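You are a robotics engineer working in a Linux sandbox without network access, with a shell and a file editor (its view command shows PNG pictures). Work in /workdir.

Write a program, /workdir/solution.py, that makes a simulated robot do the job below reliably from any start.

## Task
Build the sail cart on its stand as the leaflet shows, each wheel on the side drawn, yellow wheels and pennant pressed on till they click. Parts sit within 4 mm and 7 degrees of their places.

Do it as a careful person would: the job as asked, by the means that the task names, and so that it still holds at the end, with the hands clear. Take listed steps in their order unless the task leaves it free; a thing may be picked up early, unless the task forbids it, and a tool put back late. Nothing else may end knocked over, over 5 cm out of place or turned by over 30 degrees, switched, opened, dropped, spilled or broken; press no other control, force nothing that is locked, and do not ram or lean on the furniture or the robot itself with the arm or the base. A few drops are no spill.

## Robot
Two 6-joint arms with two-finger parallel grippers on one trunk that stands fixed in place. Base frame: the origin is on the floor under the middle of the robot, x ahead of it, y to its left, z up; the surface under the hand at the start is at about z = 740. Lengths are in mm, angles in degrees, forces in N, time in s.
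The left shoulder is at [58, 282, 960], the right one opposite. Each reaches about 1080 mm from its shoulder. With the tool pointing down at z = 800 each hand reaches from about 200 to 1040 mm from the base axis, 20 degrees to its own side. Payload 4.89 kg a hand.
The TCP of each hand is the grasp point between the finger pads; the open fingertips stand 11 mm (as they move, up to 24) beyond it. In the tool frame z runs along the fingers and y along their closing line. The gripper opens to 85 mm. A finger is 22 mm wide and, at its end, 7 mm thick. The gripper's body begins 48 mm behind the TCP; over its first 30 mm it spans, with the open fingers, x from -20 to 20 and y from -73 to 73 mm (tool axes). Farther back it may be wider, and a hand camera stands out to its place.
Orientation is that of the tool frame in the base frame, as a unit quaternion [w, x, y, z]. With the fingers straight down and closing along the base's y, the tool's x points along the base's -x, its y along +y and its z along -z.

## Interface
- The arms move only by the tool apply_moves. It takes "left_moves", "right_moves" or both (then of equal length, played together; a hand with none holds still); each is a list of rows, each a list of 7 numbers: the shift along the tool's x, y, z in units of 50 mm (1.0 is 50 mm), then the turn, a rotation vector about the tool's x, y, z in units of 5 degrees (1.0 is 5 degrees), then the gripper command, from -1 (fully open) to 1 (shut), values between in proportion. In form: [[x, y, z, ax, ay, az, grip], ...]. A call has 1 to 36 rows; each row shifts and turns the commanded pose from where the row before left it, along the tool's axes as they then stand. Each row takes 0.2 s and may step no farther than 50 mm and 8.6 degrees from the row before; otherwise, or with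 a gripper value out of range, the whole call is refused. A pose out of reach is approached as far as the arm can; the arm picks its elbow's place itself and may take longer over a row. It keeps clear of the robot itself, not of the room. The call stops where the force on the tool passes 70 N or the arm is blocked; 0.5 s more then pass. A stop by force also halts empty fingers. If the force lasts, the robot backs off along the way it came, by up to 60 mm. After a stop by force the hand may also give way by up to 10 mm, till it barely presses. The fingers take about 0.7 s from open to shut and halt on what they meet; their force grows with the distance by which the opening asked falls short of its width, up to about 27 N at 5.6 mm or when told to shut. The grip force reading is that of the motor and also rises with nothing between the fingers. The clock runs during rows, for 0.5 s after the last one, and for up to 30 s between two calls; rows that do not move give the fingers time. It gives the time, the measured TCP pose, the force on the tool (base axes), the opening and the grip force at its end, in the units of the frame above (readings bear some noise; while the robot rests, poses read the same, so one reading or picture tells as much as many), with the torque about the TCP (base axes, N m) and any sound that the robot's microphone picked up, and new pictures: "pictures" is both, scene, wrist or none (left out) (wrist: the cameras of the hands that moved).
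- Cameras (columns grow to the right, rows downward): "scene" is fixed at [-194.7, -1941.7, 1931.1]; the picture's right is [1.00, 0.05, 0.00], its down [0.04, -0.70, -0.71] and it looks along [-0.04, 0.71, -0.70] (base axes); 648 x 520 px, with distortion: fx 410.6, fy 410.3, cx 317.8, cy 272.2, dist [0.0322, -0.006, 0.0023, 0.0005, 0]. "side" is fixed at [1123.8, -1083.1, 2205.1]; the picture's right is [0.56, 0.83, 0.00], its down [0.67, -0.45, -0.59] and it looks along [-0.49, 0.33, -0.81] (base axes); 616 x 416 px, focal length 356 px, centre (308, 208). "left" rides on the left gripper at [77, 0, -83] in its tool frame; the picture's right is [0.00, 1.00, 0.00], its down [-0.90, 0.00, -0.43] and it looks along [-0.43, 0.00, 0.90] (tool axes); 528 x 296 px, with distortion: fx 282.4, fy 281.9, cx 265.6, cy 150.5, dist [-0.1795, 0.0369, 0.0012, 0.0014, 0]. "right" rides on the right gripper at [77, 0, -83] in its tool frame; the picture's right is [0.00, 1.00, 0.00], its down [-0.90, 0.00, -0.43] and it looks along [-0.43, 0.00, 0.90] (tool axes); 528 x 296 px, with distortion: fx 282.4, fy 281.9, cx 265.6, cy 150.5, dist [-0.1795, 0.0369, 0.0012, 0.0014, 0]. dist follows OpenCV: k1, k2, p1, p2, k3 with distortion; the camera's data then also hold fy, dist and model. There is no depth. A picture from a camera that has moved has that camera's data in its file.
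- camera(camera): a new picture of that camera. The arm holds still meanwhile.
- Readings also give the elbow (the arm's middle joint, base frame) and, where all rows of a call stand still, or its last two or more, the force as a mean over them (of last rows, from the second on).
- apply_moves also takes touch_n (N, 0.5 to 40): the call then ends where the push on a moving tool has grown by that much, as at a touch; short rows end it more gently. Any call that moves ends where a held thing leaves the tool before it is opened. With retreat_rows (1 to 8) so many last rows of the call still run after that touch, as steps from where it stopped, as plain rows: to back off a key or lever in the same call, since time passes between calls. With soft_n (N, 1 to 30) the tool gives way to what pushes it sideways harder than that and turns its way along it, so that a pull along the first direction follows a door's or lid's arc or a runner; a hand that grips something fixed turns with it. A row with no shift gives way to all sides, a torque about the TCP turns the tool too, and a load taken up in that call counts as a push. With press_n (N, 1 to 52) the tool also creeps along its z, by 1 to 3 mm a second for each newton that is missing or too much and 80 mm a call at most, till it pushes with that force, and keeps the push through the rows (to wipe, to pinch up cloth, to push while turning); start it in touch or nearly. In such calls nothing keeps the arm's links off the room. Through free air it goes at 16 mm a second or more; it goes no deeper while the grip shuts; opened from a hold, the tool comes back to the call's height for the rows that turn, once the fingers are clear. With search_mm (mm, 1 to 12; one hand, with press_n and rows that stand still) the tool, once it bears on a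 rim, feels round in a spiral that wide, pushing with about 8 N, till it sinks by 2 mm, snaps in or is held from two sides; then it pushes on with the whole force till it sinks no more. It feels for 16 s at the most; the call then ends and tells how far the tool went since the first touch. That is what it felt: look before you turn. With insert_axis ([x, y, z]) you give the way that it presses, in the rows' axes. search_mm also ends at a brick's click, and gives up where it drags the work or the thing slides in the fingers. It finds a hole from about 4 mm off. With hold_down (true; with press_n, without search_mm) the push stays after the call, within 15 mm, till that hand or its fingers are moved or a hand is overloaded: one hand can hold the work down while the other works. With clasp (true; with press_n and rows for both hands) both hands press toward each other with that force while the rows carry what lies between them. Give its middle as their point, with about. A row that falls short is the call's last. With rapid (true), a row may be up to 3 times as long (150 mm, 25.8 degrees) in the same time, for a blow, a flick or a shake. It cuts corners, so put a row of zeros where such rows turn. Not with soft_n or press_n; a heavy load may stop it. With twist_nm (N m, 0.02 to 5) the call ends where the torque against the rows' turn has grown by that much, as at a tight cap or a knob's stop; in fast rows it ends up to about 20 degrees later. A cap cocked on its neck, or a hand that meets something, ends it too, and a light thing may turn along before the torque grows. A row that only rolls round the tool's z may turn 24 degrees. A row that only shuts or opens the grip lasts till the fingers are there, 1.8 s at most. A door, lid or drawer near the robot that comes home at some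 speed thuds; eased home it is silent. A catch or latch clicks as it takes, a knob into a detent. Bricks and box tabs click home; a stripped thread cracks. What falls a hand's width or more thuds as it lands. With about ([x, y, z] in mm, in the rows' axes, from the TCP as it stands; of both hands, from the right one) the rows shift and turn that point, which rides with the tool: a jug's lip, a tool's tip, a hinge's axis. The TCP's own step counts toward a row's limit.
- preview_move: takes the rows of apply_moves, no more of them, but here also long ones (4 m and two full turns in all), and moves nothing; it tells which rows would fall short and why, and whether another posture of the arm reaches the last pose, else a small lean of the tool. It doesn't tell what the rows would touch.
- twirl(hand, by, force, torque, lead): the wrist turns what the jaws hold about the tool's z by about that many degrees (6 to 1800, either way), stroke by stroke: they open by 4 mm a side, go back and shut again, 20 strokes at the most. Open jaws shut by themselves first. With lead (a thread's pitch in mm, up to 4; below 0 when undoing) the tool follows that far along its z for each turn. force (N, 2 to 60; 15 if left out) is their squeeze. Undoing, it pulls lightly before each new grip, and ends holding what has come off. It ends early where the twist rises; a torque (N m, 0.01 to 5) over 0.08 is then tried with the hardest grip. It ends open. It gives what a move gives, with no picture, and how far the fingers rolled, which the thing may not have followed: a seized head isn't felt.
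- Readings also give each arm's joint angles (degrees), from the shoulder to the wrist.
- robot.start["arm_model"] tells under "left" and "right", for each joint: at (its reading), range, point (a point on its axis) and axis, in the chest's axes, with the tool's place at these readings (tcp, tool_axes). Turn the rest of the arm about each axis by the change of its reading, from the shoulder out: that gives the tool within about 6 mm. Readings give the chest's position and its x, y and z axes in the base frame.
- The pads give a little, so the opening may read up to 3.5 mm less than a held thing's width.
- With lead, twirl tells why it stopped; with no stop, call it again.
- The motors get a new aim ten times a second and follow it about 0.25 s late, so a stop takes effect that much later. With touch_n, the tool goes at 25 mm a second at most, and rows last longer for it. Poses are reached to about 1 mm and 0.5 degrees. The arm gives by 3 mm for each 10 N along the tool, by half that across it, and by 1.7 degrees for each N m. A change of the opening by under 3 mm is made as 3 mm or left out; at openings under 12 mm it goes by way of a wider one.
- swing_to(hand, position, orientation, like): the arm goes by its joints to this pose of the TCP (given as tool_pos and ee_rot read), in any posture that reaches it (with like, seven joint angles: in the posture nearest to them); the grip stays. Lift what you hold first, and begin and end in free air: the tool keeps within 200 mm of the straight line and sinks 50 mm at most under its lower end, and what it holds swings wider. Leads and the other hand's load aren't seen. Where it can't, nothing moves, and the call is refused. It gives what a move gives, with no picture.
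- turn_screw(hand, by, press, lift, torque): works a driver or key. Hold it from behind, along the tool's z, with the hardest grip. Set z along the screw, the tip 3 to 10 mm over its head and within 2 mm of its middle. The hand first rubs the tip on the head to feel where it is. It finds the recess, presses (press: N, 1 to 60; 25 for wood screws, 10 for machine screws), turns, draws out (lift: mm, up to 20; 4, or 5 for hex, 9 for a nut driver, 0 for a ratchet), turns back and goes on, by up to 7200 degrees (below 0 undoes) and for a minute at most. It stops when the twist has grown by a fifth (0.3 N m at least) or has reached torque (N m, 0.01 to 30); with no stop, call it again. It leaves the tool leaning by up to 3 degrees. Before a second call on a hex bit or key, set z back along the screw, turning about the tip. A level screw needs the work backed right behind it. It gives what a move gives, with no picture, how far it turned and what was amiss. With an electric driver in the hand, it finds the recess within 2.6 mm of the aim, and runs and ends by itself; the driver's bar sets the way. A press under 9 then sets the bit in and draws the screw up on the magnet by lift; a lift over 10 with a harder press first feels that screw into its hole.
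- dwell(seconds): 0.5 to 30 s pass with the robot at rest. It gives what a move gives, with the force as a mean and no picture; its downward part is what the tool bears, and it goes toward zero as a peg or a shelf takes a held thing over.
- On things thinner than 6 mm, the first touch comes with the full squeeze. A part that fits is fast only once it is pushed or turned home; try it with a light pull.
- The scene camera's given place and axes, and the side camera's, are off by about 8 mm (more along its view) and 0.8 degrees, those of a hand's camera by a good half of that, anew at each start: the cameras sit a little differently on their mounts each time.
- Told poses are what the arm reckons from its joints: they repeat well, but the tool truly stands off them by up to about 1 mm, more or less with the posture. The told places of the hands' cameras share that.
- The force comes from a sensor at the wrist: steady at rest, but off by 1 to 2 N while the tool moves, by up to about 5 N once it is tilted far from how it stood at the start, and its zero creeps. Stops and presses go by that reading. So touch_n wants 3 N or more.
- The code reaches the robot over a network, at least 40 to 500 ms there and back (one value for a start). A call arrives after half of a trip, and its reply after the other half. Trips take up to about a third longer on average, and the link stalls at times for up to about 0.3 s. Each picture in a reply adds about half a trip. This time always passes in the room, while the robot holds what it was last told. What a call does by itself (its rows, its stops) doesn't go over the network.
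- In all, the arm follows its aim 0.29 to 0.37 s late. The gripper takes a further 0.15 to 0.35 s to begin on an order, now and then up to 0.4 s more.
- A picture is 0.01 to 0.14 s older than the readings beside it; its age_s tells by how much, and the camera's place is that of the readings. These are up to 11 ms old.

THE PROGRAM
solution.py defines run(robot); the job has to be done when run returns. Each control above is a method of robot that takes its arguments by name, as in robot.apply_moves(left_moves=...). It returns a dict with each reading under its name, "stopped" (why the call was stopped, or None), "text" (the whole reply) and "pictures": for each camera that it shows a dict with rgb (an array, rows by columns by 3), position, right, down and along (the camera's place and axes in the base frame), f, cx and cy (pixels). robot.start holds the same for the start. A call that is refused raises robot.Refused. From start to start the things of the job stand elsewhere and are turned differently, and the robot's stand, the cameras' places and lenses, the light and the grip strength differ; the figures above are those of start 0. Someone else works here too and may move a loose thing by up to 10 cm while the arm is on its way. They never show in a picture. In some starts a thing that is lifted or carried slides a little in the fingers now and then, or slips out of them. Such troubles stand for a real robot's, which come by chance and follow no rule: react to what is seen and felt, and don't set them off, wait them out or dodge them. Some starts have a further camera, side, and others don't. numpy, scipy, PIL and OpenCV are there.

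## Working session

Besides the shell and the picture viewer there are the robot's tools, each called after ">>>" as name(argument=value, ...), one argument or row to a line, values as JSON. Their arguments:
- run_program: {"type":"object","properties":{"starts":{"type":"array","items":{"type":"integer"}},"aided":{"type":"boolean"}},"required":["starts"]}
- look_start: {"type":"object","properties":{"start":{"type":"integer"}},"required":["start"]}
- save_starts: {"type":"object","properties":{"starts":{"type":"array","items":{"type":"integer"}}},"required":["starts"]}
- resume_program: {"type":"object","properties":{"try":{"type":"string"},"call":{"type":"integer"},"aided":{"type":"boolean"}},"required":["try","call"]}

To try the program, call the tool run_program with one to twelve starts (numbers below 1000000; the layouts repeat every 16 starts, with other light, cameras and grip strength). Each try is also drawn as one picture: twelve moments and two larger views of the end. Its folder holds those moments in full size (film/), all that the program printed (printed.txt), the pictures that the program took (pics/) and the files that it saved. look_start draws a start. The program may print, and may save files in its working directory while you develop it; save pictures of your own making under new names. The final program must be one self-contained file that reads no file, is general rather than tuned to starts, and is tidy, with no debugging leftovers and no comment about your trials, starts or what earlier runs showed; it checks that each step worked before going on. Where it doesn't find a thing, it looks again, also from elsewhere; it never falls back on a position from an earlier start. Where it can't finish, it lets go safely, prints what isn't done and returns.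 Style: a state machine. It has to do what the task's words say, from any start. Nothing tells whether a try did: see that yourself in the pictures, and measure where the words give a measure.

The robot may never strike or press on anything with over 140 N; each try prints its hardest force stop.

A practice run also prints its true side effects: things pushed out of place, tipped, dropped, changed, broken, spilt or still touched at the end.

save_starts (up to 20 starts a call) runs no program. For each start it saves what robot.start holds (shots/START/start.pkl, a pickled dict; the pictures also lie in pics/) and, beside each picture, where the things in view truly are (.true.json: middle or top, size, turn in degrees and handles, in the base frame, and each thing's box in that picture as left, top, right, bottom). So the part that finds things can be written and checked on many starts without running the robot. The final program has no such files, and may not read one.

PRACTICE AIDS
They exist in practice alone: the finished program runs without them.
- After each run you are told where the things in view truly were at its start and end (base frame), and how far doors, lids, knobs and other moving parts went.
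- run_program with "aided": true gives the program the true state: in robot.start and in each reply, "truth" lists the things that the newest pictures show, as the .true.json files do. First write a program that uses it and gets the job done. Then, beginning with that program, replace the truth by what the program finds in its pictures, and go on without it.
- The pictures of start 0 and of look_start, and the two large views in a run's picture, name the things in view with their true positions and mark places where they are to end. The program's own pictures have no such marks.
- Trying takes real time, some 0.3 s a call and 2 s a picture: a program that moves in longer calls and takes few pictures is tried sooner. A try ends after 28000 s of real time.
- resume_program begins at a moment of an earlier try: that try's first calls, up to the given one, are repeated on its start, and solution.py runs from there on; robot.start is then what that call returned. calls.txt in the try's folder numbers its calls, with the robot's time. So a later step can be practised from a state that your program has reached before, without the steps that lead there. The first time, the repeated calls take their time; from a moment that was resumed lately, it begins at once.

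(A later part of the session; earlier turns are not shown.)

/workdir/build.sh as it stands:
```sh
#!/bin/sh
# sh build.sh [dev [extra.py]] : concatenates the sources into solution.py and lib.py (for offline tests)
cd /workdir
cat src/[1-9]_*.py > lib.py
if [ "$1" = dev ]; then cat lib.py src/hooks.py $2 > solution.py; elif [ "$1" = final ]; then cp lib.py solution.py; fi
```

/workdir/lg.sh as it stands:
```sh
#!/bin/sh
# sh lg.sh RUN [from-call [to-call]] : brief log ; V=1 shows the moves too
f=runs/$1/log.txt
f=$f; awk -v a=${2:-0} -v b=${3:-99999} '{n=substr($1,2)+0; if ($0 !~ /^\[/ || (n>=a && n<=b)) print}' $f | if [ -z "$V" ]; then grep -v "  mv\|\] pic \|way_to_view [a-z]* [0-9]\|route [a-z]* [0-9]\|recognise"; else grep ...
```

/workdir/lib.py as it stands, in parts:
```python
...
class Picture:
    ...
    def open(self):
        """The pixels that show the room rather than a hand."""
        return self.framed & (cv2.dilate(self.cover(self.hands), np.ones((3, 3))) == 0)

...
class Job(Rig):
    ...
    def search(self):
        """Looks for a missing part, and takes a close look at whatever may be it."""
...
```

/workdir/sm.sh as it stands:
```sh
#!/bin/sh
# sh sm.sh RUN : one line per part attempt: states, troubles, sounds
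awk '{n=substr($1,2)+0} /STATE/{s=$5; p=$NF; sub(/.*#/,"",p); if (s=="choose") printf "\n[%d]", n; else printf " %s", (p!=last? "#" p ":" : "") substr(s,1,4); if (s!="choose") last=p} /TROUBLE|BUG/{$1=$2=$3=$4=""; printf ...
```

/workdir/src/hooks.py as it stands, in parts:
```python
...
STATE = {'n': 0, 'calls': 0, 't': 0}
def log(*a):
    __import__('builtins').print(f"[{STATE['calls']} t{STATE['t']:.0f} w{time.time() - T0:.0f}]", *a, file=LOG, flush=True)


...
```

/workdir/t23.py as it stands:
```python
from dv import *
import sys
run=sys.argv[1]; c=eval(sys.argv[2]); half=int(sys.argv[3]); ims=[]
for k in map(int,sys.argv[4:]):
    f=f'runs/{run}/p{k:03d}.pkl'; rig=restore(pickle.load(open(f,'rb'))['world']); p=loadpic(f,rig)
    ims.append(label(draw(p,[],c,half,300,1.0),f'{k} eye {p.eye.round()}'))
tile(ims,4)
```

```bash
cd /workdir; sh sm.sh 018_start111 | tail -22; W=170 sh lg.sh 018_start111 395 570 | grep -v "moved\|creep\|presses"
```

```text
[68] sear
[80] insp plan pick carr <99 the axle left the fingers> reco
[99] sear
[112] insp plan pick carr hand carr alig inse rele chec
[173] #1:insp plan pick carr <192 the axle left the fingers> reco
[192] sear
[206] insp plan pick carr hand carr alig inse rele chec
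[265] #2:insp plan pick carr hand carr alig inse rele chec
[330] #3:insp plan pick carr hand carr alig inse rele chec push chec
[424] sear
[454] insp chec
[467] take
[495] chec push chec
[526] sear
[558] insp chec
[568] #4:insp plan pick carr hand carr alig inse (snap) rele chec
[639] #5:insp plan pick carr <660 the yellow wheel left the fingers> reco
[660] sear
[673] insp plan pick carr hand carr alig inse (snap) rele chec revi
[750] #6:insp plan pick carr (thud) <770 the seat left the fingers> reco
[770] sear
[897] sear give fini ww1879]
[396] TEXT head pan, tilt: [3.4, 48.9]
[398] TEXT head pan, tilt: [3.4, 48.9]
[399] relocate bead 0.76 [615.3 107.4 781.1] z[ 1. -0.04 0.05] x[-0.04 -1. -0. ] (0.9s)
[399] measure True [-0.31 0.42 11.9 2.05 4.74 0. ] cart [-1.54 -0.06 -0.1 -0.05 -0.1 0.18] base [ 1.25 1.49 0. 1.47 -0.63 0. ]
[399] short 11.9
[401] TEXT head pan, tilt: [3.4, 48.9]
[402] relocate bead 0.74 [615.6 107.5 781.2] z[ 1. -0.06 0.06] x[-0.06 -1. -0.01] (0.4s)
[402] measure True [-0.32 0.4 11.96 1.64 4.81 0. ] cart [-1.46 -0.02 -0.03 -0. -0.09 0.14] base [ 1.25 1.49 0. 1.47 -0.63 -0. ]
[402] short 12.0
[402] STATE push bead#3
[404] TEXT head pan, tilt: [3.4, 48.9]
[406] TEXT head pan, tilt: [3.4, 48.9]
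[407] TEXT head pan, tilt: [3.4, 48.9]
[408] TEXT head pan, tilt: [3.4, 48.9]
[410] TEXT head pan, tilt: [3.4, 48.9]
[411] TEXT head pan, tilt: [3.4, 48.9]
[412] TEXT head pan, tilt: [3.4, 48.9]
[413] TEXT head pan, tilt: [3.4, 48.9]
[414] TEXT head pan, tilt: [3.4, 48.9]
[415] TEXT head pan, tilt: [3.4, 48.9]
[415] STATE check bead#3
[418] TEXT head pan, tilt: [3.4, 48.9]
[420] TEXT head pan, tilt: [3.4, 48.9]
[421] relocate bead 0.38 [605.5 101.4 781.7] z[ 1. 0.07 -0.06] x[ 0.07 -1. 0. ] (0.3s)
[421] measure False [ 0. 0. 0. 0. -0. 0.] cart [-1.44 0.33 -0.08 -0.1 0.17 0.19] base [ 1.25 1.49 -0. 1.47 -0.63 -0. ]
[423] TEXT head pan, tilt: [3.4, 48.9]
[424] relocate bead 0.32 [606.4 107.6 781.9] z[1. 0.01 0.03] x[ 0.01 -1. 0.01] (0.7s)
[424] measure False [ 0. 0. 0. 0. -0. -0.] cart [-1.44 0.44 -0.04 -0.18 0.18 0.21] base [ 1.25 1.49 0. 1.47 -0.63 0. ]
[424] STATE choose bead#3
[424] STATE search bead#3
[425] TEXT head pan, tilt: [3.4, 48.9]
[427] TEXT head pan, tilt: [3.4, 48.9]
[430] TEXT head pan, tilt: [3.4, 48.9]
[433] TEXT head pan, tilt: [3.4, 48.9]
[434] TEXT head pan, tilt: [3.4, 48.9]
[436] TEXT head pan, tilt: [3.4, 48.9]
[439] TEXT head pan, tilt: [3.4, 48.9]
[440] relocate bead 0.32 [795.4 -44.4 746.7] z[0.04 1. 0. ] x[-0. -0. 1.] (0.6s)
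[442] TEXT head pan, tilt: [3.4, 48.9]
[445] TEXT head pan, tilt: [3.4, 48.9]
[446] relocate bead 0.33 [808.3 -38.2 738.6] z[-0. -0.01 1. ] x[ 1. -0.03 0. ] (0.4s)
[448] TEXT head pan, tilt: [3.4, 48.9]
[450] TEXT head pan, tilt: [3.4, 48.9]
[453] TEXT head pan, tilt: [3.4, 48.9]
[454] relocate bead 0.49 [623. 107.9 776.6] z[ 0.1 -0.04 0.99] x[0.14 0.99 0.03] (0.3s)
[454] STATE choose bead#3
[454] STATE inspect bead#3
[456] TEXT head pan, tilt: [3.4, 48.9]
[459] TEXT head pan, tilt: [3.4, 48.9]
[460] relocate bead 0.70 [617.3 108.3 781.9] z[ 0.99 -0.11 0. ] x[ 0.11 0.99 -0.07] (0.3s)
[460] STATE check bead#3
[463] TEXT head pan, tilt: [3.4, 48.9]
[464] relocate bead 0.76 [617.4 108.2 781.9] z[ 0.99 -0.1 0. ] x[ 0.1 0.99 -0.07] (0.4s)
[464] measure True [-1.26 0.16 13.46 -0.73 6.78 -0. ] cart [-1.29 0.56 0.4 -0.39 -0.03 0.23] base [ 1.25 1.49 0. 1.47 -0.63 0. ]
[464] short 13.5
[466] TEXT head pan, tilt: [3.4, 48.9]
[467] relocate bead 0.79 [617.3 107.9 781.9] z[ 1. -0.05 0.03] x[ 0.05 1. -0.07] (0.3s)
[467] measure True [-0.95 0.3 13.54 0.94 3.05 -0. ] cart [-1.2 0.41 0.38 -0.44 0.02 0.25] base [ 1.25 1.49 0. 1.47 -0.63 -0. ]
[467] STATE choose bead#3
[467] STATE take_stock bead#3
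[469] TEXT head pan, tilt: [3.4, 48.9]
[471] TEXT head pan, tilt: [3.4, 48.9]
[474] TEXT head pan, tilt: [3.4, 48.9]
[477] TEXT head pan, tilt: [3.4, 48.9]
[480] TEXT head pan, tilt: [3.4, 48.9]
[483] TEXT head pan, tilt: [3.4, 48.9]
[485] TEXT head pan, tilt: [3.4, 48.9]
[488] TEXT head pan, tilt: [3.4, 48.9]
[491] TEXT head pan, tilt: [3.4, 48.9]
[494] TEXT head pan, tilt: [3.4, 48.9]
[495] relocate yellow wheel 0.88 [511.6 434.7 751.3] z[ 0. -0.01 1. ] x[ 1. 0.1 -0. ] (0.1s)
[495] relocate yellow wheel 0.90 [645.6 420.3 751.3] z[ 0. -0.02 1. ] x[ 1. 0.05 -0. ] (0.1s)
[495] relocate seat 0.78 [ 386.9 -304.4 752.2] z[-0.63 0.33 0.7 ] x[-0.63 0.32 -0.71] (0.7s)
[495] relocate nose 0.86 [ 583.2 -288.3 759.8] z[0. 0.01 1. ] x[ 0.34 -0.94 0. ] (0.1s)
[495] relocate pennant 0.80 [ 726.6 -185.7 757.8] z[-0.18 -0.98 -0.01] x[ 0.96 -0.18 -0.22] (0.1s)
[495] STATE choose bead#3
[495] STATE check bead#3
[498] TEXT head pan, tilt: [3.4, 48.9]
[499] relocate bead 0.78 [617.6 107.6 782.1] z[ 1. -0.01 -0.02] x[ 0.01 1. -0.07] (0.2s)
[499] measure True [-0.18 -1.11 14.29 -3.21 1.35 -0. ] cart [-1.41 0.21 0.12 -0.47 -0.14 0.32] base [ 1.25 1.49 0. 1.47 -0.63 0. ]
[499] short 14.3
[501] TEXT head pan, tilt: [3.4, 48.9]
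[502] relocate bead 0.72 [617.6 107.7 782.1] z[ 1. -0.01 -0.04] x[ 0.01 1. -0.08] (1.2s)
[502] measure True [-0.77 -0.07 13.78 -3.22 1.64 -0. ] cart [-1.33 0.49 0.3 -0.49 -0.15 0.33] base [ 1.25 1.49 0. 1.47 -0.63 0. ]
[502] short 13.8
[502] STATE push bead#3
[504] TEXT head pan, tilt: [3.4, 48.9]
[505] TEXT head pan, tilt: [3.4, 48.9]
[507] TEXT head pan, tilt: [3.4, 48.9]
[508] TEXT head pan, tilt: [3.4, 48.9]
[509] TEXT head pan, tilt: [3.4, 48.9]
[511] TEXT head pan, tilt: [3.4, 48.9]
[512] TEXT head pan, tilt: [3.4, 48.9]
[513] TEXT head pan, tilt: [3.4, 48.9]
[514] TEXT head pan, tilt: [3.4, 48.9]
[515] TEXT head pan, tilt: [3.4, 48.9]
[516] TEXT head pan, tilt: [3.4, 48.9]
[516] STATE check bead#3
[519] TEXT head pan, tilt: [3.4, 48.9]
[521] TEXT head pan, tilt: [3.4, 48.9]
[522] relocate bead 0.40 [605.9 104.3 778.5] z[1. 0.05 0.01] x[ 0.05 -1. -0.07] (0.3s)
[522] measure False [ 0. 0. 0. 0. -0. 0.] cart [-1.26 0.26 -0.38 -0.16 0.19 0.13] base [ 1.25 1.49 -0. 1.47 -0.63 0. ]
[524] TEXT head pan, tilt: [3.4, 48.9]
[525] TEXT head pan, tilt: [3.4, 48.9]
[526] relocate bead 0.39 [606.4 107.9 781.1] z[ 1. -0.02 0.04] x[-0.02 -1. -0.05] (0.4s)
[526] measure False [ 0. -0. 0. 0. -0. -0.] cart [-1.21 0.13 -0.19 -0.17 0.13 0.12] base [ 1.25 1.49 -0. 1.47 -0.63 -0. ]
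[526] STATE choose bead#3
[526] STATE search bead#3
[528] TEXT head pan, tilt: [3.4, 48.9]
[529] TEXT head pan, tilt: [3.4, 48.9]
[531] TEXT head pan, tilt: [3.4, 48.9]
[534] TEXT head pan, tilt: [3.4, 48.9]
[537] TEXT head pan, tilt: [3.4, 48.9]
[538] TEXT head pan, tilt: [3.4, 48.9]
[540] TEXT head pan, tilt: [3.4, 48.9]
[543] TEXT head pan, tilt: [3.4, 48.9]
[544] relocate bead 0.39 [801.8 -37.9 746.6] z[-0.99 -0.13 -0.08] x[-0.09 0.12 0.99] (0.2s)
[546] TEXT head pan, tilt: [3.4, 48.9]
[548] TEXT head pan, tilt: [3.4, 48.9]
[551] TEXT head pan, tilt: [3.4, 48.9]
[552] relocate bead 0.41 [834.3 91.8 743.1] z[ 0.04 -0.12 0.99] x[-0.79 0.61 0.1 ] (0.3s)
[554] TEXT head pan, tilt: [3.4, 48.9]
[557] TEXT head pan, tilt: [3.4, 48.9]
[558] relocate bead 0.73 [629.1 107.7 780.9] z[-1. 0.01 0.07] x[0.07 0.11 0.99] (1.1s)
[558] STATE choose bead#3
[558] STATE inspect bead#3
[560] TEXT head pan, tilt: [3.4, 48.9]
[563] TEXT head pan, tilt: [3.4, 48.9]
[564] relocate bead 0.72 [629.3 107.8 781. ] z[-1. -0.01 0.09] x[0.09 0.12 0.99] (0.3s)
[564] STATE check bead#3
[567] TEXT head pan, tilt: [3.4, 48.9]
[568] relocate bead 0.75 [629.1 108. 781. ] z[-1. -0.03 0.09] x[0.08 0.13 0.99] (0.2s)
[568] measure True [-0.67 0.01 13.35 -5.81 -0.47 0. ] cart [-1.47 0.5 0.39 -0.36 -0.05 0.26] base [ 1.25 1.49 -0. 1.47 -0.63 -0. ]
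[568] short 13.4
[568] STATE choose bead#3
[568] STATE inspect yellow wheel#4
[570] TEXT head pan, tilt: [3.4, 48.9]
```

```bash
cd /workdir; V=1 W=170 sh lg.sh 018_start111 365 424 | grep -v "head pan\|moved\|creep"
```

```text
[366] mv l 15 [ 340.75 400.69 1199.6 ] err [ 0.75 0.69 -0.4 ] 0.3 F [-0.6 0.1 0.1] op 22.8
[366] plan_carry bead ('r (1, 7, 8.5) w14 z[-0.9 -0.2 0.3] c0.5 lean14', None) (0.1s)
[368] mv r 10 [657.85 103.91 796. ] err [-0.65 -0.3 -0.04] 0.2 F [0.5 1.1 0.3] op 13.6
[368] STATE align bead#3
[369] mv l 1 [ 340.85 400.69 1199.7 ] err [ 0.47 0.34 -0.1 ] 0.1 F [-0.6 0.1 0.4] op 85.2
[370] pic 83 right
[372] mv l 25 [665.25 145.59 829.4 ] err [ 0. -0.04 -0.02] 0.2 F [-1. 1.7 -0.7] op 85.2
[373] pic 84 left
[375] mv l 16 [638.15 149.89 837.7 ] err [0.24 0.08 0.54] 0.4 F [-1. 1.8 -0.7] op 85.2
[376] pic 85 left
[376] relocate axle 0.61 [520.2 105.4 780.6] z[1. 0.01 0.02] x[ 0.01 -1. 0. ] (0.9s)
[376] relocate bead 0.67 [646.2 105. 782.6] z[-1. -0. -0.07] x[-0.06 -0.26 0.96] (0.4s)
[376] measure True [ 2.06 1.48 29.84 2.82 -0.22 0. ] cart [-1.16 0.26 0.8 -0.18 -0.09 -0.28] base [ 1.25 1.49 -2.08 1.47 -0.63 0. ]
[376] STATE insert bead#3
[376] short 29.8
[376] presses axle ['l 75 w0 z[1. 0. 0.3] c0.6 lean15', 'l 45 w0 z[0.7 0. 0.7] c0.6 lean45'] (0.2s)
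[378] mv l 14 [ 338.15 399.59 1199. ] err [-1.85 -0.41 -1. ] 0.3 F [-0.2 0. 0.4] op 85.2
[379] mv l 1 [ 338.15 399.69 1199.1 ] err [-0.93 -0.11 -0.4 ] 0.1 F [-0.2 -0.1 0.2] op 0.0
[381] mv l 14 [489.05 105.69 800.9 ] err [ 0.19 0.14 -0.2 ] 0.2 F [0. 0.7 0.7] op 0.0
[382] mv l 4 [501.25 105.99 800.8 ] err [ 0.39 0.46 -0.26] 0.2 F [0. 0.3 0.1] op 0.0
[383] mv l 3 {'touch_n': 5} [505.05 106.19 800.8 ] err [ 0.11 0.43 -0.12] 0.1 F [-0.8 0.9 0.4] op 0.0
[384] mv r 2 [659.15 105.91 795.9 ] err [-0.69 0.04 -0.36] 0.4 F [0.6 0.7 0.2] op 13.6
[385] mv r 2 [656.05 105.61 795.8 ] err [ 0.11 -0.25 -0.37] 0.3 F [1.1 0.7 0.4] op 13.6
[386] mv r 2 [655.45 105.71 796. ] err [ 0.71 -0.14 -0.14] 0.3 F [0.8 0.4 0.3] op 13.6
[387] mv r 2 [653.15 105.91 796.3 ] err [-0.39 0.07 0.18] 0.4 F [0.9 0.5 0.6] op 13.6
[388] mv r 2 [652.25 105.81 796.2 ] err [-0.09 -0.02 0.11] 0.4 F [1.2 0.4 0.4] op 13.6
[388] short 23.3
[389] mv r 7 {'touch_n': 3.5} [645.05 105.91 796.2 ] err [-0.4 0.16 0.21] 0.2 F [1.1 0.6 0.6] op 13.6
[389] short 16.2
[390] mv r 14 {'touch_n': 6} [640.05 105.91 796. ] err [11.07 0.32 0.38] 0.2 F [1.9 0.3 0.4] op 13.2
[390] short 11.2
[390] STATE release bead#3
[391] mv r 1 [640.25 105.91 796. ] err [0.2 0. 0. ] 0.0 F [0.9 1. 0.3] op 22.4
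[392] mv r 6 [651.15 105.71 832.1 ] err [-0.02 -0.08 -0.24] 0.0 F [0.5 0.5 0.2] op 22.4
[393] mv l 3 [487.45 105.79 800.8 ] err [-1.5 0.17 -0.2 ] 0.1 F [0.2 0.4 0.6] op 0.0
[393] STATE check bead#3
[394] pic 86 right
[396] mv l 14 [ 339.55 399.59 1200.5 ] err [-0.45 -0.41 0.5 ] 0.2 F [-0.5 -0.3 0. ] op 0.0
[398] mv r 24 [644.35 93.81 850.8 ] err [0.27 0.03 0.59] 0.2 F [0.5 0.9 0.1] op 22.4
[399] pic 87 right
[399] relocate bead 0.76 [615.3 107.4 781.1] z[ 1. -0.04 0.05] x[-0.04 -1. -0. ] (0.9s)
[399] measure True [-0.31 0.42 11.9 2.05 4.74 0. ] cart [-1.54 -0.06 -0.1 -0.05 -0.1 0.18] base [ 1.25 1.49 0. 1.47 -0.63 0. ]
[399] short 11.9
[401] mv r 15 [657.65 72.51 834.5 ] err [ 0.31 -0.13 0.26] 0.2 F [-0.7 0.4 0.1] op 22.4
[402] pic 88 right
[402] relocate bead 0.74 [615.6 107.5 781.2] z[ 1. -0.06 0.06] x[-0.06 -1. -0.01] (0.4s)
[402] measure True [-0.32 0.4 11.96 1.64 4.81 0. ] cart [-1.46 -0.02 -0.03 -0. -0.09 0.14] base [ 1.25 1.49 0. 1.47 -0.63 -0. ]
[402] short 12.0
[402] STATE push bead#3
[404] mv r 18 [ 339.95 -399.39 1200.4 ] err [-0.05 0.61 0.4 ] 0.1 F [0.4 0.1 0. ] op 22.4
[404] presses bead ['l -90 w0 z[0. 1. 0.] c0.9 lean2', 'r -90 w0 z[0. 1. 0.] c0.9 lean2'] (0.8s)
[406] mv l 15 [645.75 115.89 811. ] err [-1.78 -0.61 -0.66] 0.4 F [-0.8 0.3 0.7] op 0.0
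[407] mv l 4 [635.15 116.19 811.2 ] err [-0.39 -0.11 -0.15] 0.4 F [0. 0.3 0.6] op 0.0
[407] presses axle ['r 90 w0 z[1. 0. 0.] c0.8 lean30', 'r -45 w0 z[-0.7 0. 0.7] c0.8 lean47'] (0.5s)
[408] mv r 1 [ 340.05 -399.39 1200.5 ] err [0.08 0.31 0.3 ] 0.1 F [0.2 0.4 0.4] op 0.0
[410] mv r 17 [494.85 93.61 800.4 ] err [-1.36 0.35 -0.09] 0.2 F [-0.3 -0.6 0.4] op 0.0
[411] mv r 5 [508.05 93.31 800.8 ] err [-0.16 -0.03 0.31] 0.2 F [-0.8 -0.6 -0.1] op 0.0
[412] mv r 2 {'touch_n': 5} [510.25 93.41 800.7 ] err [0.32 0.08 0.06] 0.1 F [-0.9 -0.3 0. ] op 0.0
[413] mv l 11 {'touch_n': 6} [621.05 115.39 811.5 ] err [-0.34 -0.61 0.58] 0.2 F [-0.3 0.5 0.5] op 0.0
[414] mv l 3 [646.25 115.59 811.6 ] err [-0.39 -0.61 0.27] 0.2 F [-1.1 0.1 0.1] op 0.0
[415] mv r 2 [495.55 93.71 800.4 ] err [ 0.02 0.27 -0.04] 0.1 F [ 0.1 0.2 -0.1] op 0.0
[415] STATE check bead#3
[416] pic 89 left
[418] mv r 17 [ 339.55 -400.79 1197.9 ] err [-0.45 -0.79 -2.1 ] 0.4 F [ 0.1 0.5 -0.4] op 0.0
[420] mv l 28 [606.35 97.29 851.8 ] err [-0.88 -0.52 -0.57] 0.3 F [-0.5 0. 0.8] op 0.0
[421] pic 90 left
[421] relocate bead 0.38 [605.5 101.4 781.7] z[ 1. 0.07 -0.06] x[ 0.07 -1. 0. ] (0.3s)
[421] measure False [ 0. 0. 0. 0. -0. 0.] cart [-1.44 0.33 -0.08 -0.1 0.17 0.19] base [ 1.25 1.49 -0. 1.47 -0.63 -0. ]
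[423] mv l 9 [624.45 147.49 840.1 ] err [0.05 0.43 1.03] 0.4 F [-0.9 0.7 0.3] op 0.0
[424] pic 91 left
[424] relocate bead 0.32 [606.4 107.6 781.9] z[1. 0.01 0.03] x[ 0.01 -1. 0.01] (0.7s)
[424] measure False [ 0. 0. 0. 0. -0. -0.] cart [-1.44 0.44 -0.04 -0.18 0.18 0.21] base [ 1.25 1.49 0. 1.47 -0.63 0. ]
[424] STATE choose bead#3
[424] STATE search bead#3
```

```bash
cd /workdir; grep "^\[390\|^\[413" runs/018_start111/log.txt | cut -c1-250; python3 t23.py 018_start111 "(615,107,781)" 70 84 85 87 88 89 90 91 100
```

```text
[390 t906 w838]   mv r 14 {'touch_n': 6} [640.05 105.91 796.  ] err [11.07  0.32  0.38] 0.2 F [1.9 0.3 0.4] op 13.2
[390 t906 w838]   TEXT head pan, tilt: [3.4, 48.9] | stopped in row 8 (right hand): the force on the tool changed by as much as was asked; the commanded pose now lies on the row's line, as far along as the tool got
[390 t906 w838]   short 11.2
[390 t906 w838] STATE release bead#3
[413 t959 w882]   mv l 11 {'touch_n': 6} [621.05 115.39 811.5 ] err [-0.34 -0.61  0.58] 0.2 F [-0.3  0.5  0.5] op 0.0
[413 t959 w882]   TEXT head pan, tilt: [3.4, 48.9]
```

View /workdir/v/a.png

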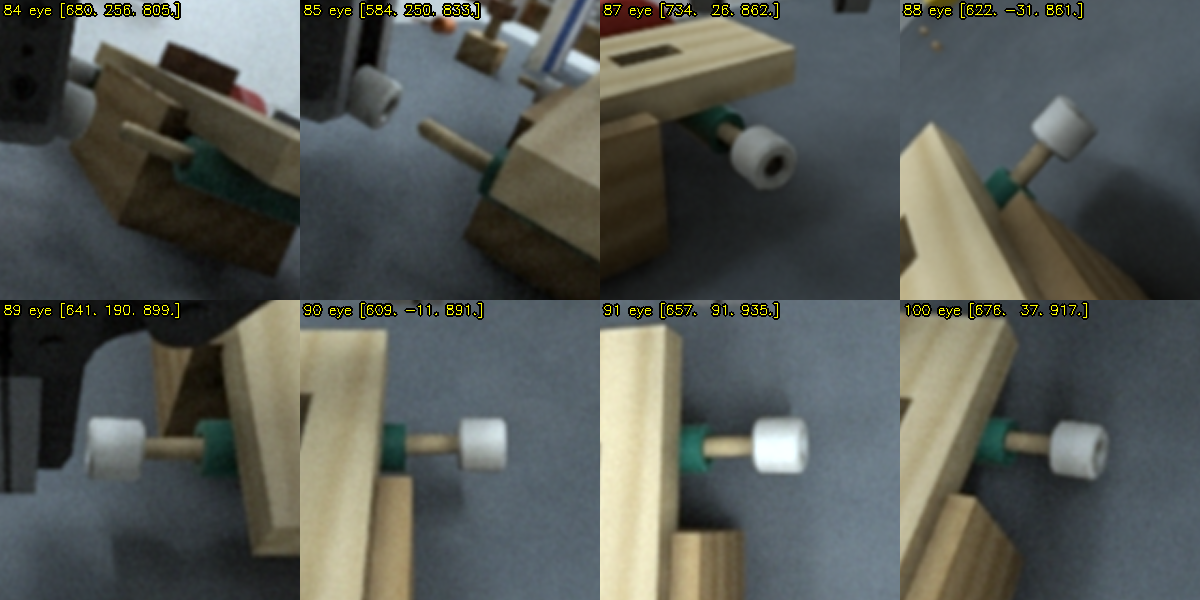

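```bash
cd /workdir; cat > t28.py <<'E'
import re,sys
for run in sys.argv[1:]:
    out=[];st=None
    for l in open(run+'/log.txt'):
        m=re.search(r'\[(\d+).*STATE (\w+) (.*)',l)
        if m:
            st=m[2] if 'bead' in m[3] else None
            if st in('insert','push','release','check'): out.append(('\n   ' if 0 else ' ')+{'insert':f'|{m[1]}I','push':'PUSH','release':'r','check':'c'}[st])
        elif st in('insert','check','release'):
            m=re.search(r'\] +short (\S+)',l)
            if m and float(m[1])<24: out.append(' '+m[1])
            if 'stopped in' in l: out.append('!')
            if 'measure False' in l: out.append(' ?')
            if 'search_mm' in l: out.append(' S')
    print(run[5:],''.join(out))
E
python3 t28.py runs/01[678]_start*
```

```text
016_start23  |212I 16.2 -0.2 r c -0.5 |297I 16.4 0.2 r c 0.3
016_start24  |227I 16.4 0.0 r c 0.6 |313I 16.9 -0.2 r c 0.0
016_start25  |228I 16.2 -0.6 r c 0.4 |321I 16.5 -0.7 r c 0.1
016_start26  |230I 16.5 -0.5 r c 0.1 |322I 16.4 0.4 r c 0.7
016_start27  |251I 16.6 -0.4 r c -0.1 |322I 16.1 -0.5 r c -0.1
016_start30 
016_start31  |236I 16.4 0.3 r c 0.7 |396I 16.5 -0.3 r c 0.2
016_start32  |248I! 20.0 S! 11.7! 9.1 r c 10.8 PUSH c ? ? c 10.7 10.8 PUSH c 3.8 3.7 PUSH c 4.1 4.0 PUSH c 3.7 PUSH c 3.9 3.8 PUSH c 3.7 PUSH c 3.9 PUSH c 4.0 PUSH c 3.3 3.2 PUSH c 3.1 PUSH c 2.2 |511I 15.8 -0.1 r c 0.7
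016_start33  |218I 16.8 -1.0 r c -0.3 |271I 16.2 0.2 r c 0.4
016_start34  |253I 16.5 -0.5 r c 0.0
016_start35  |280I 16.5 0.0 r c -0.2 |373I 15.9 0.4 r c
016_start42  |234I 16.6 -0.1 r c |324I 17.0 2.3 r c 2.2
017_start27  |274I 23.3 17.0 -0.7 r c -0.4 |345I 23.2 17.1 0.2 r c 0.5
017_start30  |392I 23.8 16.3 -0.9 r c 0.0 |628I 23.0 17.3 -0.1 r c 0.6
017_start32  |276I 23.4 16.7 -0.7 r c 0.1 |328I 23.8 16.4 0.2 r c 0.8
017_start34  |251I 23.9 16.6 -0.4 r c -0.2 |316I 23.7 16.3 -0.8 r c -0.6
017_start36  |238I 23.3 16.5 0.5 r c 1.2 |311I 23.4 16.4 -0.4 r c 0.4
017_start37  |273I 23.5 16.7 -1.2 r c -0.1 |344I 23.4 16.3 -0.4 r c 0.1
017_start38  |265I 23.3 16.6 -0.5 r c 0.1 |332I 23.4 17.6 -1.0 r c -0.3
017_start39  |330I 23.1 17.1 0.4 r c 0.0 |378I 23.4 16.4 -0.8 r c 0.1
017_start40  |232I 23.0 17.3 -0.7 r c -0.4 |319I 23.2 16.8 0.6 r c 0.7
017_start41  |279I 23.6 15.9 0.9 r c |353I 23.7 16.4 -0.7 r c 0.2
017_start43  |256I 23.5 16.4 0.1 r c 0.3 |328I 23.2 16.8 -0.0 r c -0.1
017_start44  |227I 23.0 17.0 -0.1 r c 1.1 |296I 23.6 16.0 -0.7 r c -0.1
018_start100  |294I 23.7 16.3 0.1 r c 0.4 |400I 23.8 16.3 -0.2 r c 0.1
018_start101  |403I 23.4 16.3 0.1 r c 0.3 |476I 23.3 17.0 0.3 r c 0.1
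018_start102  |289I 23.2 16.7 -0.3 r c |391I 15.7 0.5 r c 0.1
018_start103  |315I 23.3 17.0 -0.7 r c -0.2 |386I 23.3 16.5 -0.5 r c -0.0
018_start104  |378I 23.2 16.8 0.0 r c 0.6 |497I 23.1 16.1 0.3 r c -0.0
018_start105  |263I 16.0 -0.6 r c 0.0 |421I 23.6 16.3 0.0 r c -0.1
018_start106  |387I 23.1 17.2 0.0 r c |512I 16.2 0.7 r c 0.1
018_start107  |337I 23.5 16.8 -0.9 r c 0.2 |451I 23.5 16.6 -0.5 r c -0.1
018_start108  |241I 23.5 16.7 -0.3 r c -0.1 |322I 23.3 16.7 0.4 r c -0.0
018_start109  |365I 23.7 16.8 -0.5 r c -0.2 |434I 23.7 16.3 -0.5 r c 0.1
018_start110  |333I 22.7 16.7 -0.9 r c -0.2 |431I 16.3 -0.2 r c 0.6
018_start111  |309I 23.3 16.7 0.1 r c -0.1 |376I 23.3 16.2! 11.2 r c 11.9 12.0 PUSH c ? ? c 13.5 c 14.3 13.8 PUSH c ? ? c 13.4
```

```bash
cd /workdir; V=1 W=330 sh lg.sh 018_start106 1030 1046 | grep -v "moved\|creep"; V=1 W=330 sh lg.sh 018_start106 1092 1099 | grep -v "moved\|creep"; cat rs.py
```

```text
[1030] pic 214 right
[1031] pic 215 left
[1031] relocate yellow wheel 0.72 [761.8 289.4 793.4] z[0.49 0.7 0.53] x[ 0.48 -0.72 0.5 ] (0.7s)
[1032] mv r 3 [745.62 286.49 819.68] err [-0.54 -0.14 -0.25] 0.1 F [ 0.3 -2.1 0.5] op 62.4
[1033] mv r 6 {'touch_n': 5} [755.62 291.09 811.28] err [-0.18 -0.68 0.1 ] 0.1 F [ 0.5 -1.9 0.6] op 62.4
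[1034] mv r 1 [755.22 291.29 811.28] err [-0.58 -0.48 0.1 ] 0.2 F [-0.1 -1.7 0.9] op 52.1
[1035] mv l 1 [773.48 305.91 804.04] err [-0.05 -0.03 0.19] 0.1 F [ 2.1 -0.3 -7.9] op 60.9
[1036] mv l 6 [791.98 332.21 822.84] err [-0.89 -0.33 -0.06] 0.1 F [ 2.3 -0.3 -7.7] op 60.9
[1036] STATE carry yellow wheel#5
[1038] mv l 16 [ 340.18 399.71 1200.74] err [ 0.18 -0.29 0.74] 0.3 F [ 0.8 -0.2 -1.3] op 60.9
[1038] plan_carry yellow wheel ('r (0, 4.5, 6) w52 z[-0.3 0.9 0.3] c2.1 lean21', None) (0.0s)
[1040] mv r 25 [840.42 195.49 829.98] err [-1.83 -2.22 33.13] 2.0 F [-6.3 -4.8 49.4] op 52.1
[1040] TROUBLE the right hand fell short
[1040] STATE recover yellow wheel#5
[1040] STATE set_down yellow wheel#5
[1040] parking yellow wheel [764.1 325.9 792.9] z[ 0.38 0.4 -0.83] x[-0.9 0.38 -0.23] (0.1s)
[1042] mv r 17 [764.92 327.89 790.78] err [ 0.8 1.96 -17.08] 2.1 F [ -6.2 -10.2 16.9] op 51.7
[1042] TROUBLE the right hand fell short
[1042] STATE recover yellow wheel#5
[1042] STATE carry yellow wheel#5
[1042] plan_carry yellow wheel ('r (0, 4.5, 6) w52 z[-0.3 0.9 0.3] c4.2 lean21', None) (0.0s)
[1044] mv r 19 [841.32 198.09 796.38] err [-0.93 0.38 -0.47] 1.5 F [-1.3 -1.3 15.9] op 51.7
[1044] STATE align yellow wheel#5
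[1045] mv l 1 [ 339.48 399.41 1201.14] err [-0.61 -0.45 0.77] 0.1 F [ 1.1 0.2 -0.8] op 85.3
[1046] pic 216 right
[1092] mv r 3 [812.92 194.69 803.38] err [11.4 -3.27 3.2 ] 1.1 F [31.2 -0.6 3.5] op 51.7
[1092] mv l 3 [711.48 198.01 788.04] err [-8.89 -0.73 -1.29] 1.0 F [-31.7 1.2 -0.6] op 0.0
[1093] mv r 3 [813.42 193.99 803.88] err [14.1 -3.94 3.71] 1.4 F [38.4 0.1 2.3] op 51.7
[1093] mv l 3 [711.98 197.21 788.24] err [-10.59 -1.56 -1.1 ] 1.4 F [-39.5 0.8 0.3] op 0.0
[1094] mv r 2 [814.12 194.09 803.48] err [ 0.2 0.09 -0.4 ] 0.3 F [-0.1 -2.4 1.7] op 51.7
[1094] mv l 2 [712.18 197.91 786.14] err [ 0.7 0.71 -2.1 ] 0.1 F [-1.6 2.6 -1.2] op 0.0
[1094] STATE release yellow wheel#5
[1094] short -7.3
[1095] mv r 1 [815.42 193.89 803.68] err [ 1.5 -0.11 -0.2 ] 0.3 F [ 0.5 -1.9 1.7] op 60.9
[1096] mv r 6 [806.42 185.49 827.68] err [ 5.37 0.1 -10.9 ] 2.9 F [ 15.6 3.7 -20.1] op 60.9
[1096] TROUBLE the right hand fell short
[1096] STATE recover yellow wheel#5
[1097] mv l 5 [682.98 198.91 787.24] err [ 1.02 0.56 -1.3 ] 0.2 F [-0.3 0.5 -0.5] op 0.0
[1098] mv r 3 [797.52 184.59 849.08] err [-3.53 -0.8 10.5 ] 2.7 F [ 0.2 -0.6 -0.9] op 60.9
[1098] TROUBLE the right hand fell short
[1098] STATE recover yellow wheel#5
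[1098] STATE choose yellow wheel#5
[1098] STATE take_stock yellow wheel#5
# python3 rs.py runs/NNN_startS/sCALL_state.pkl [extra.py] : builds a dev solution.py that resumes from that state
import sys,os,re
os.system('sh build.sh dev '+' '.join(sys.argv[2:]))
n=int(re.search(r's(\d+)_\w+\.pkl',sys.argv[1])[1])
open('solution.py','a').write(f'\nRESUME = ({n}, {open(sys.argv[1],"rb").read()!r})\n'); print('resume at call',n)
```

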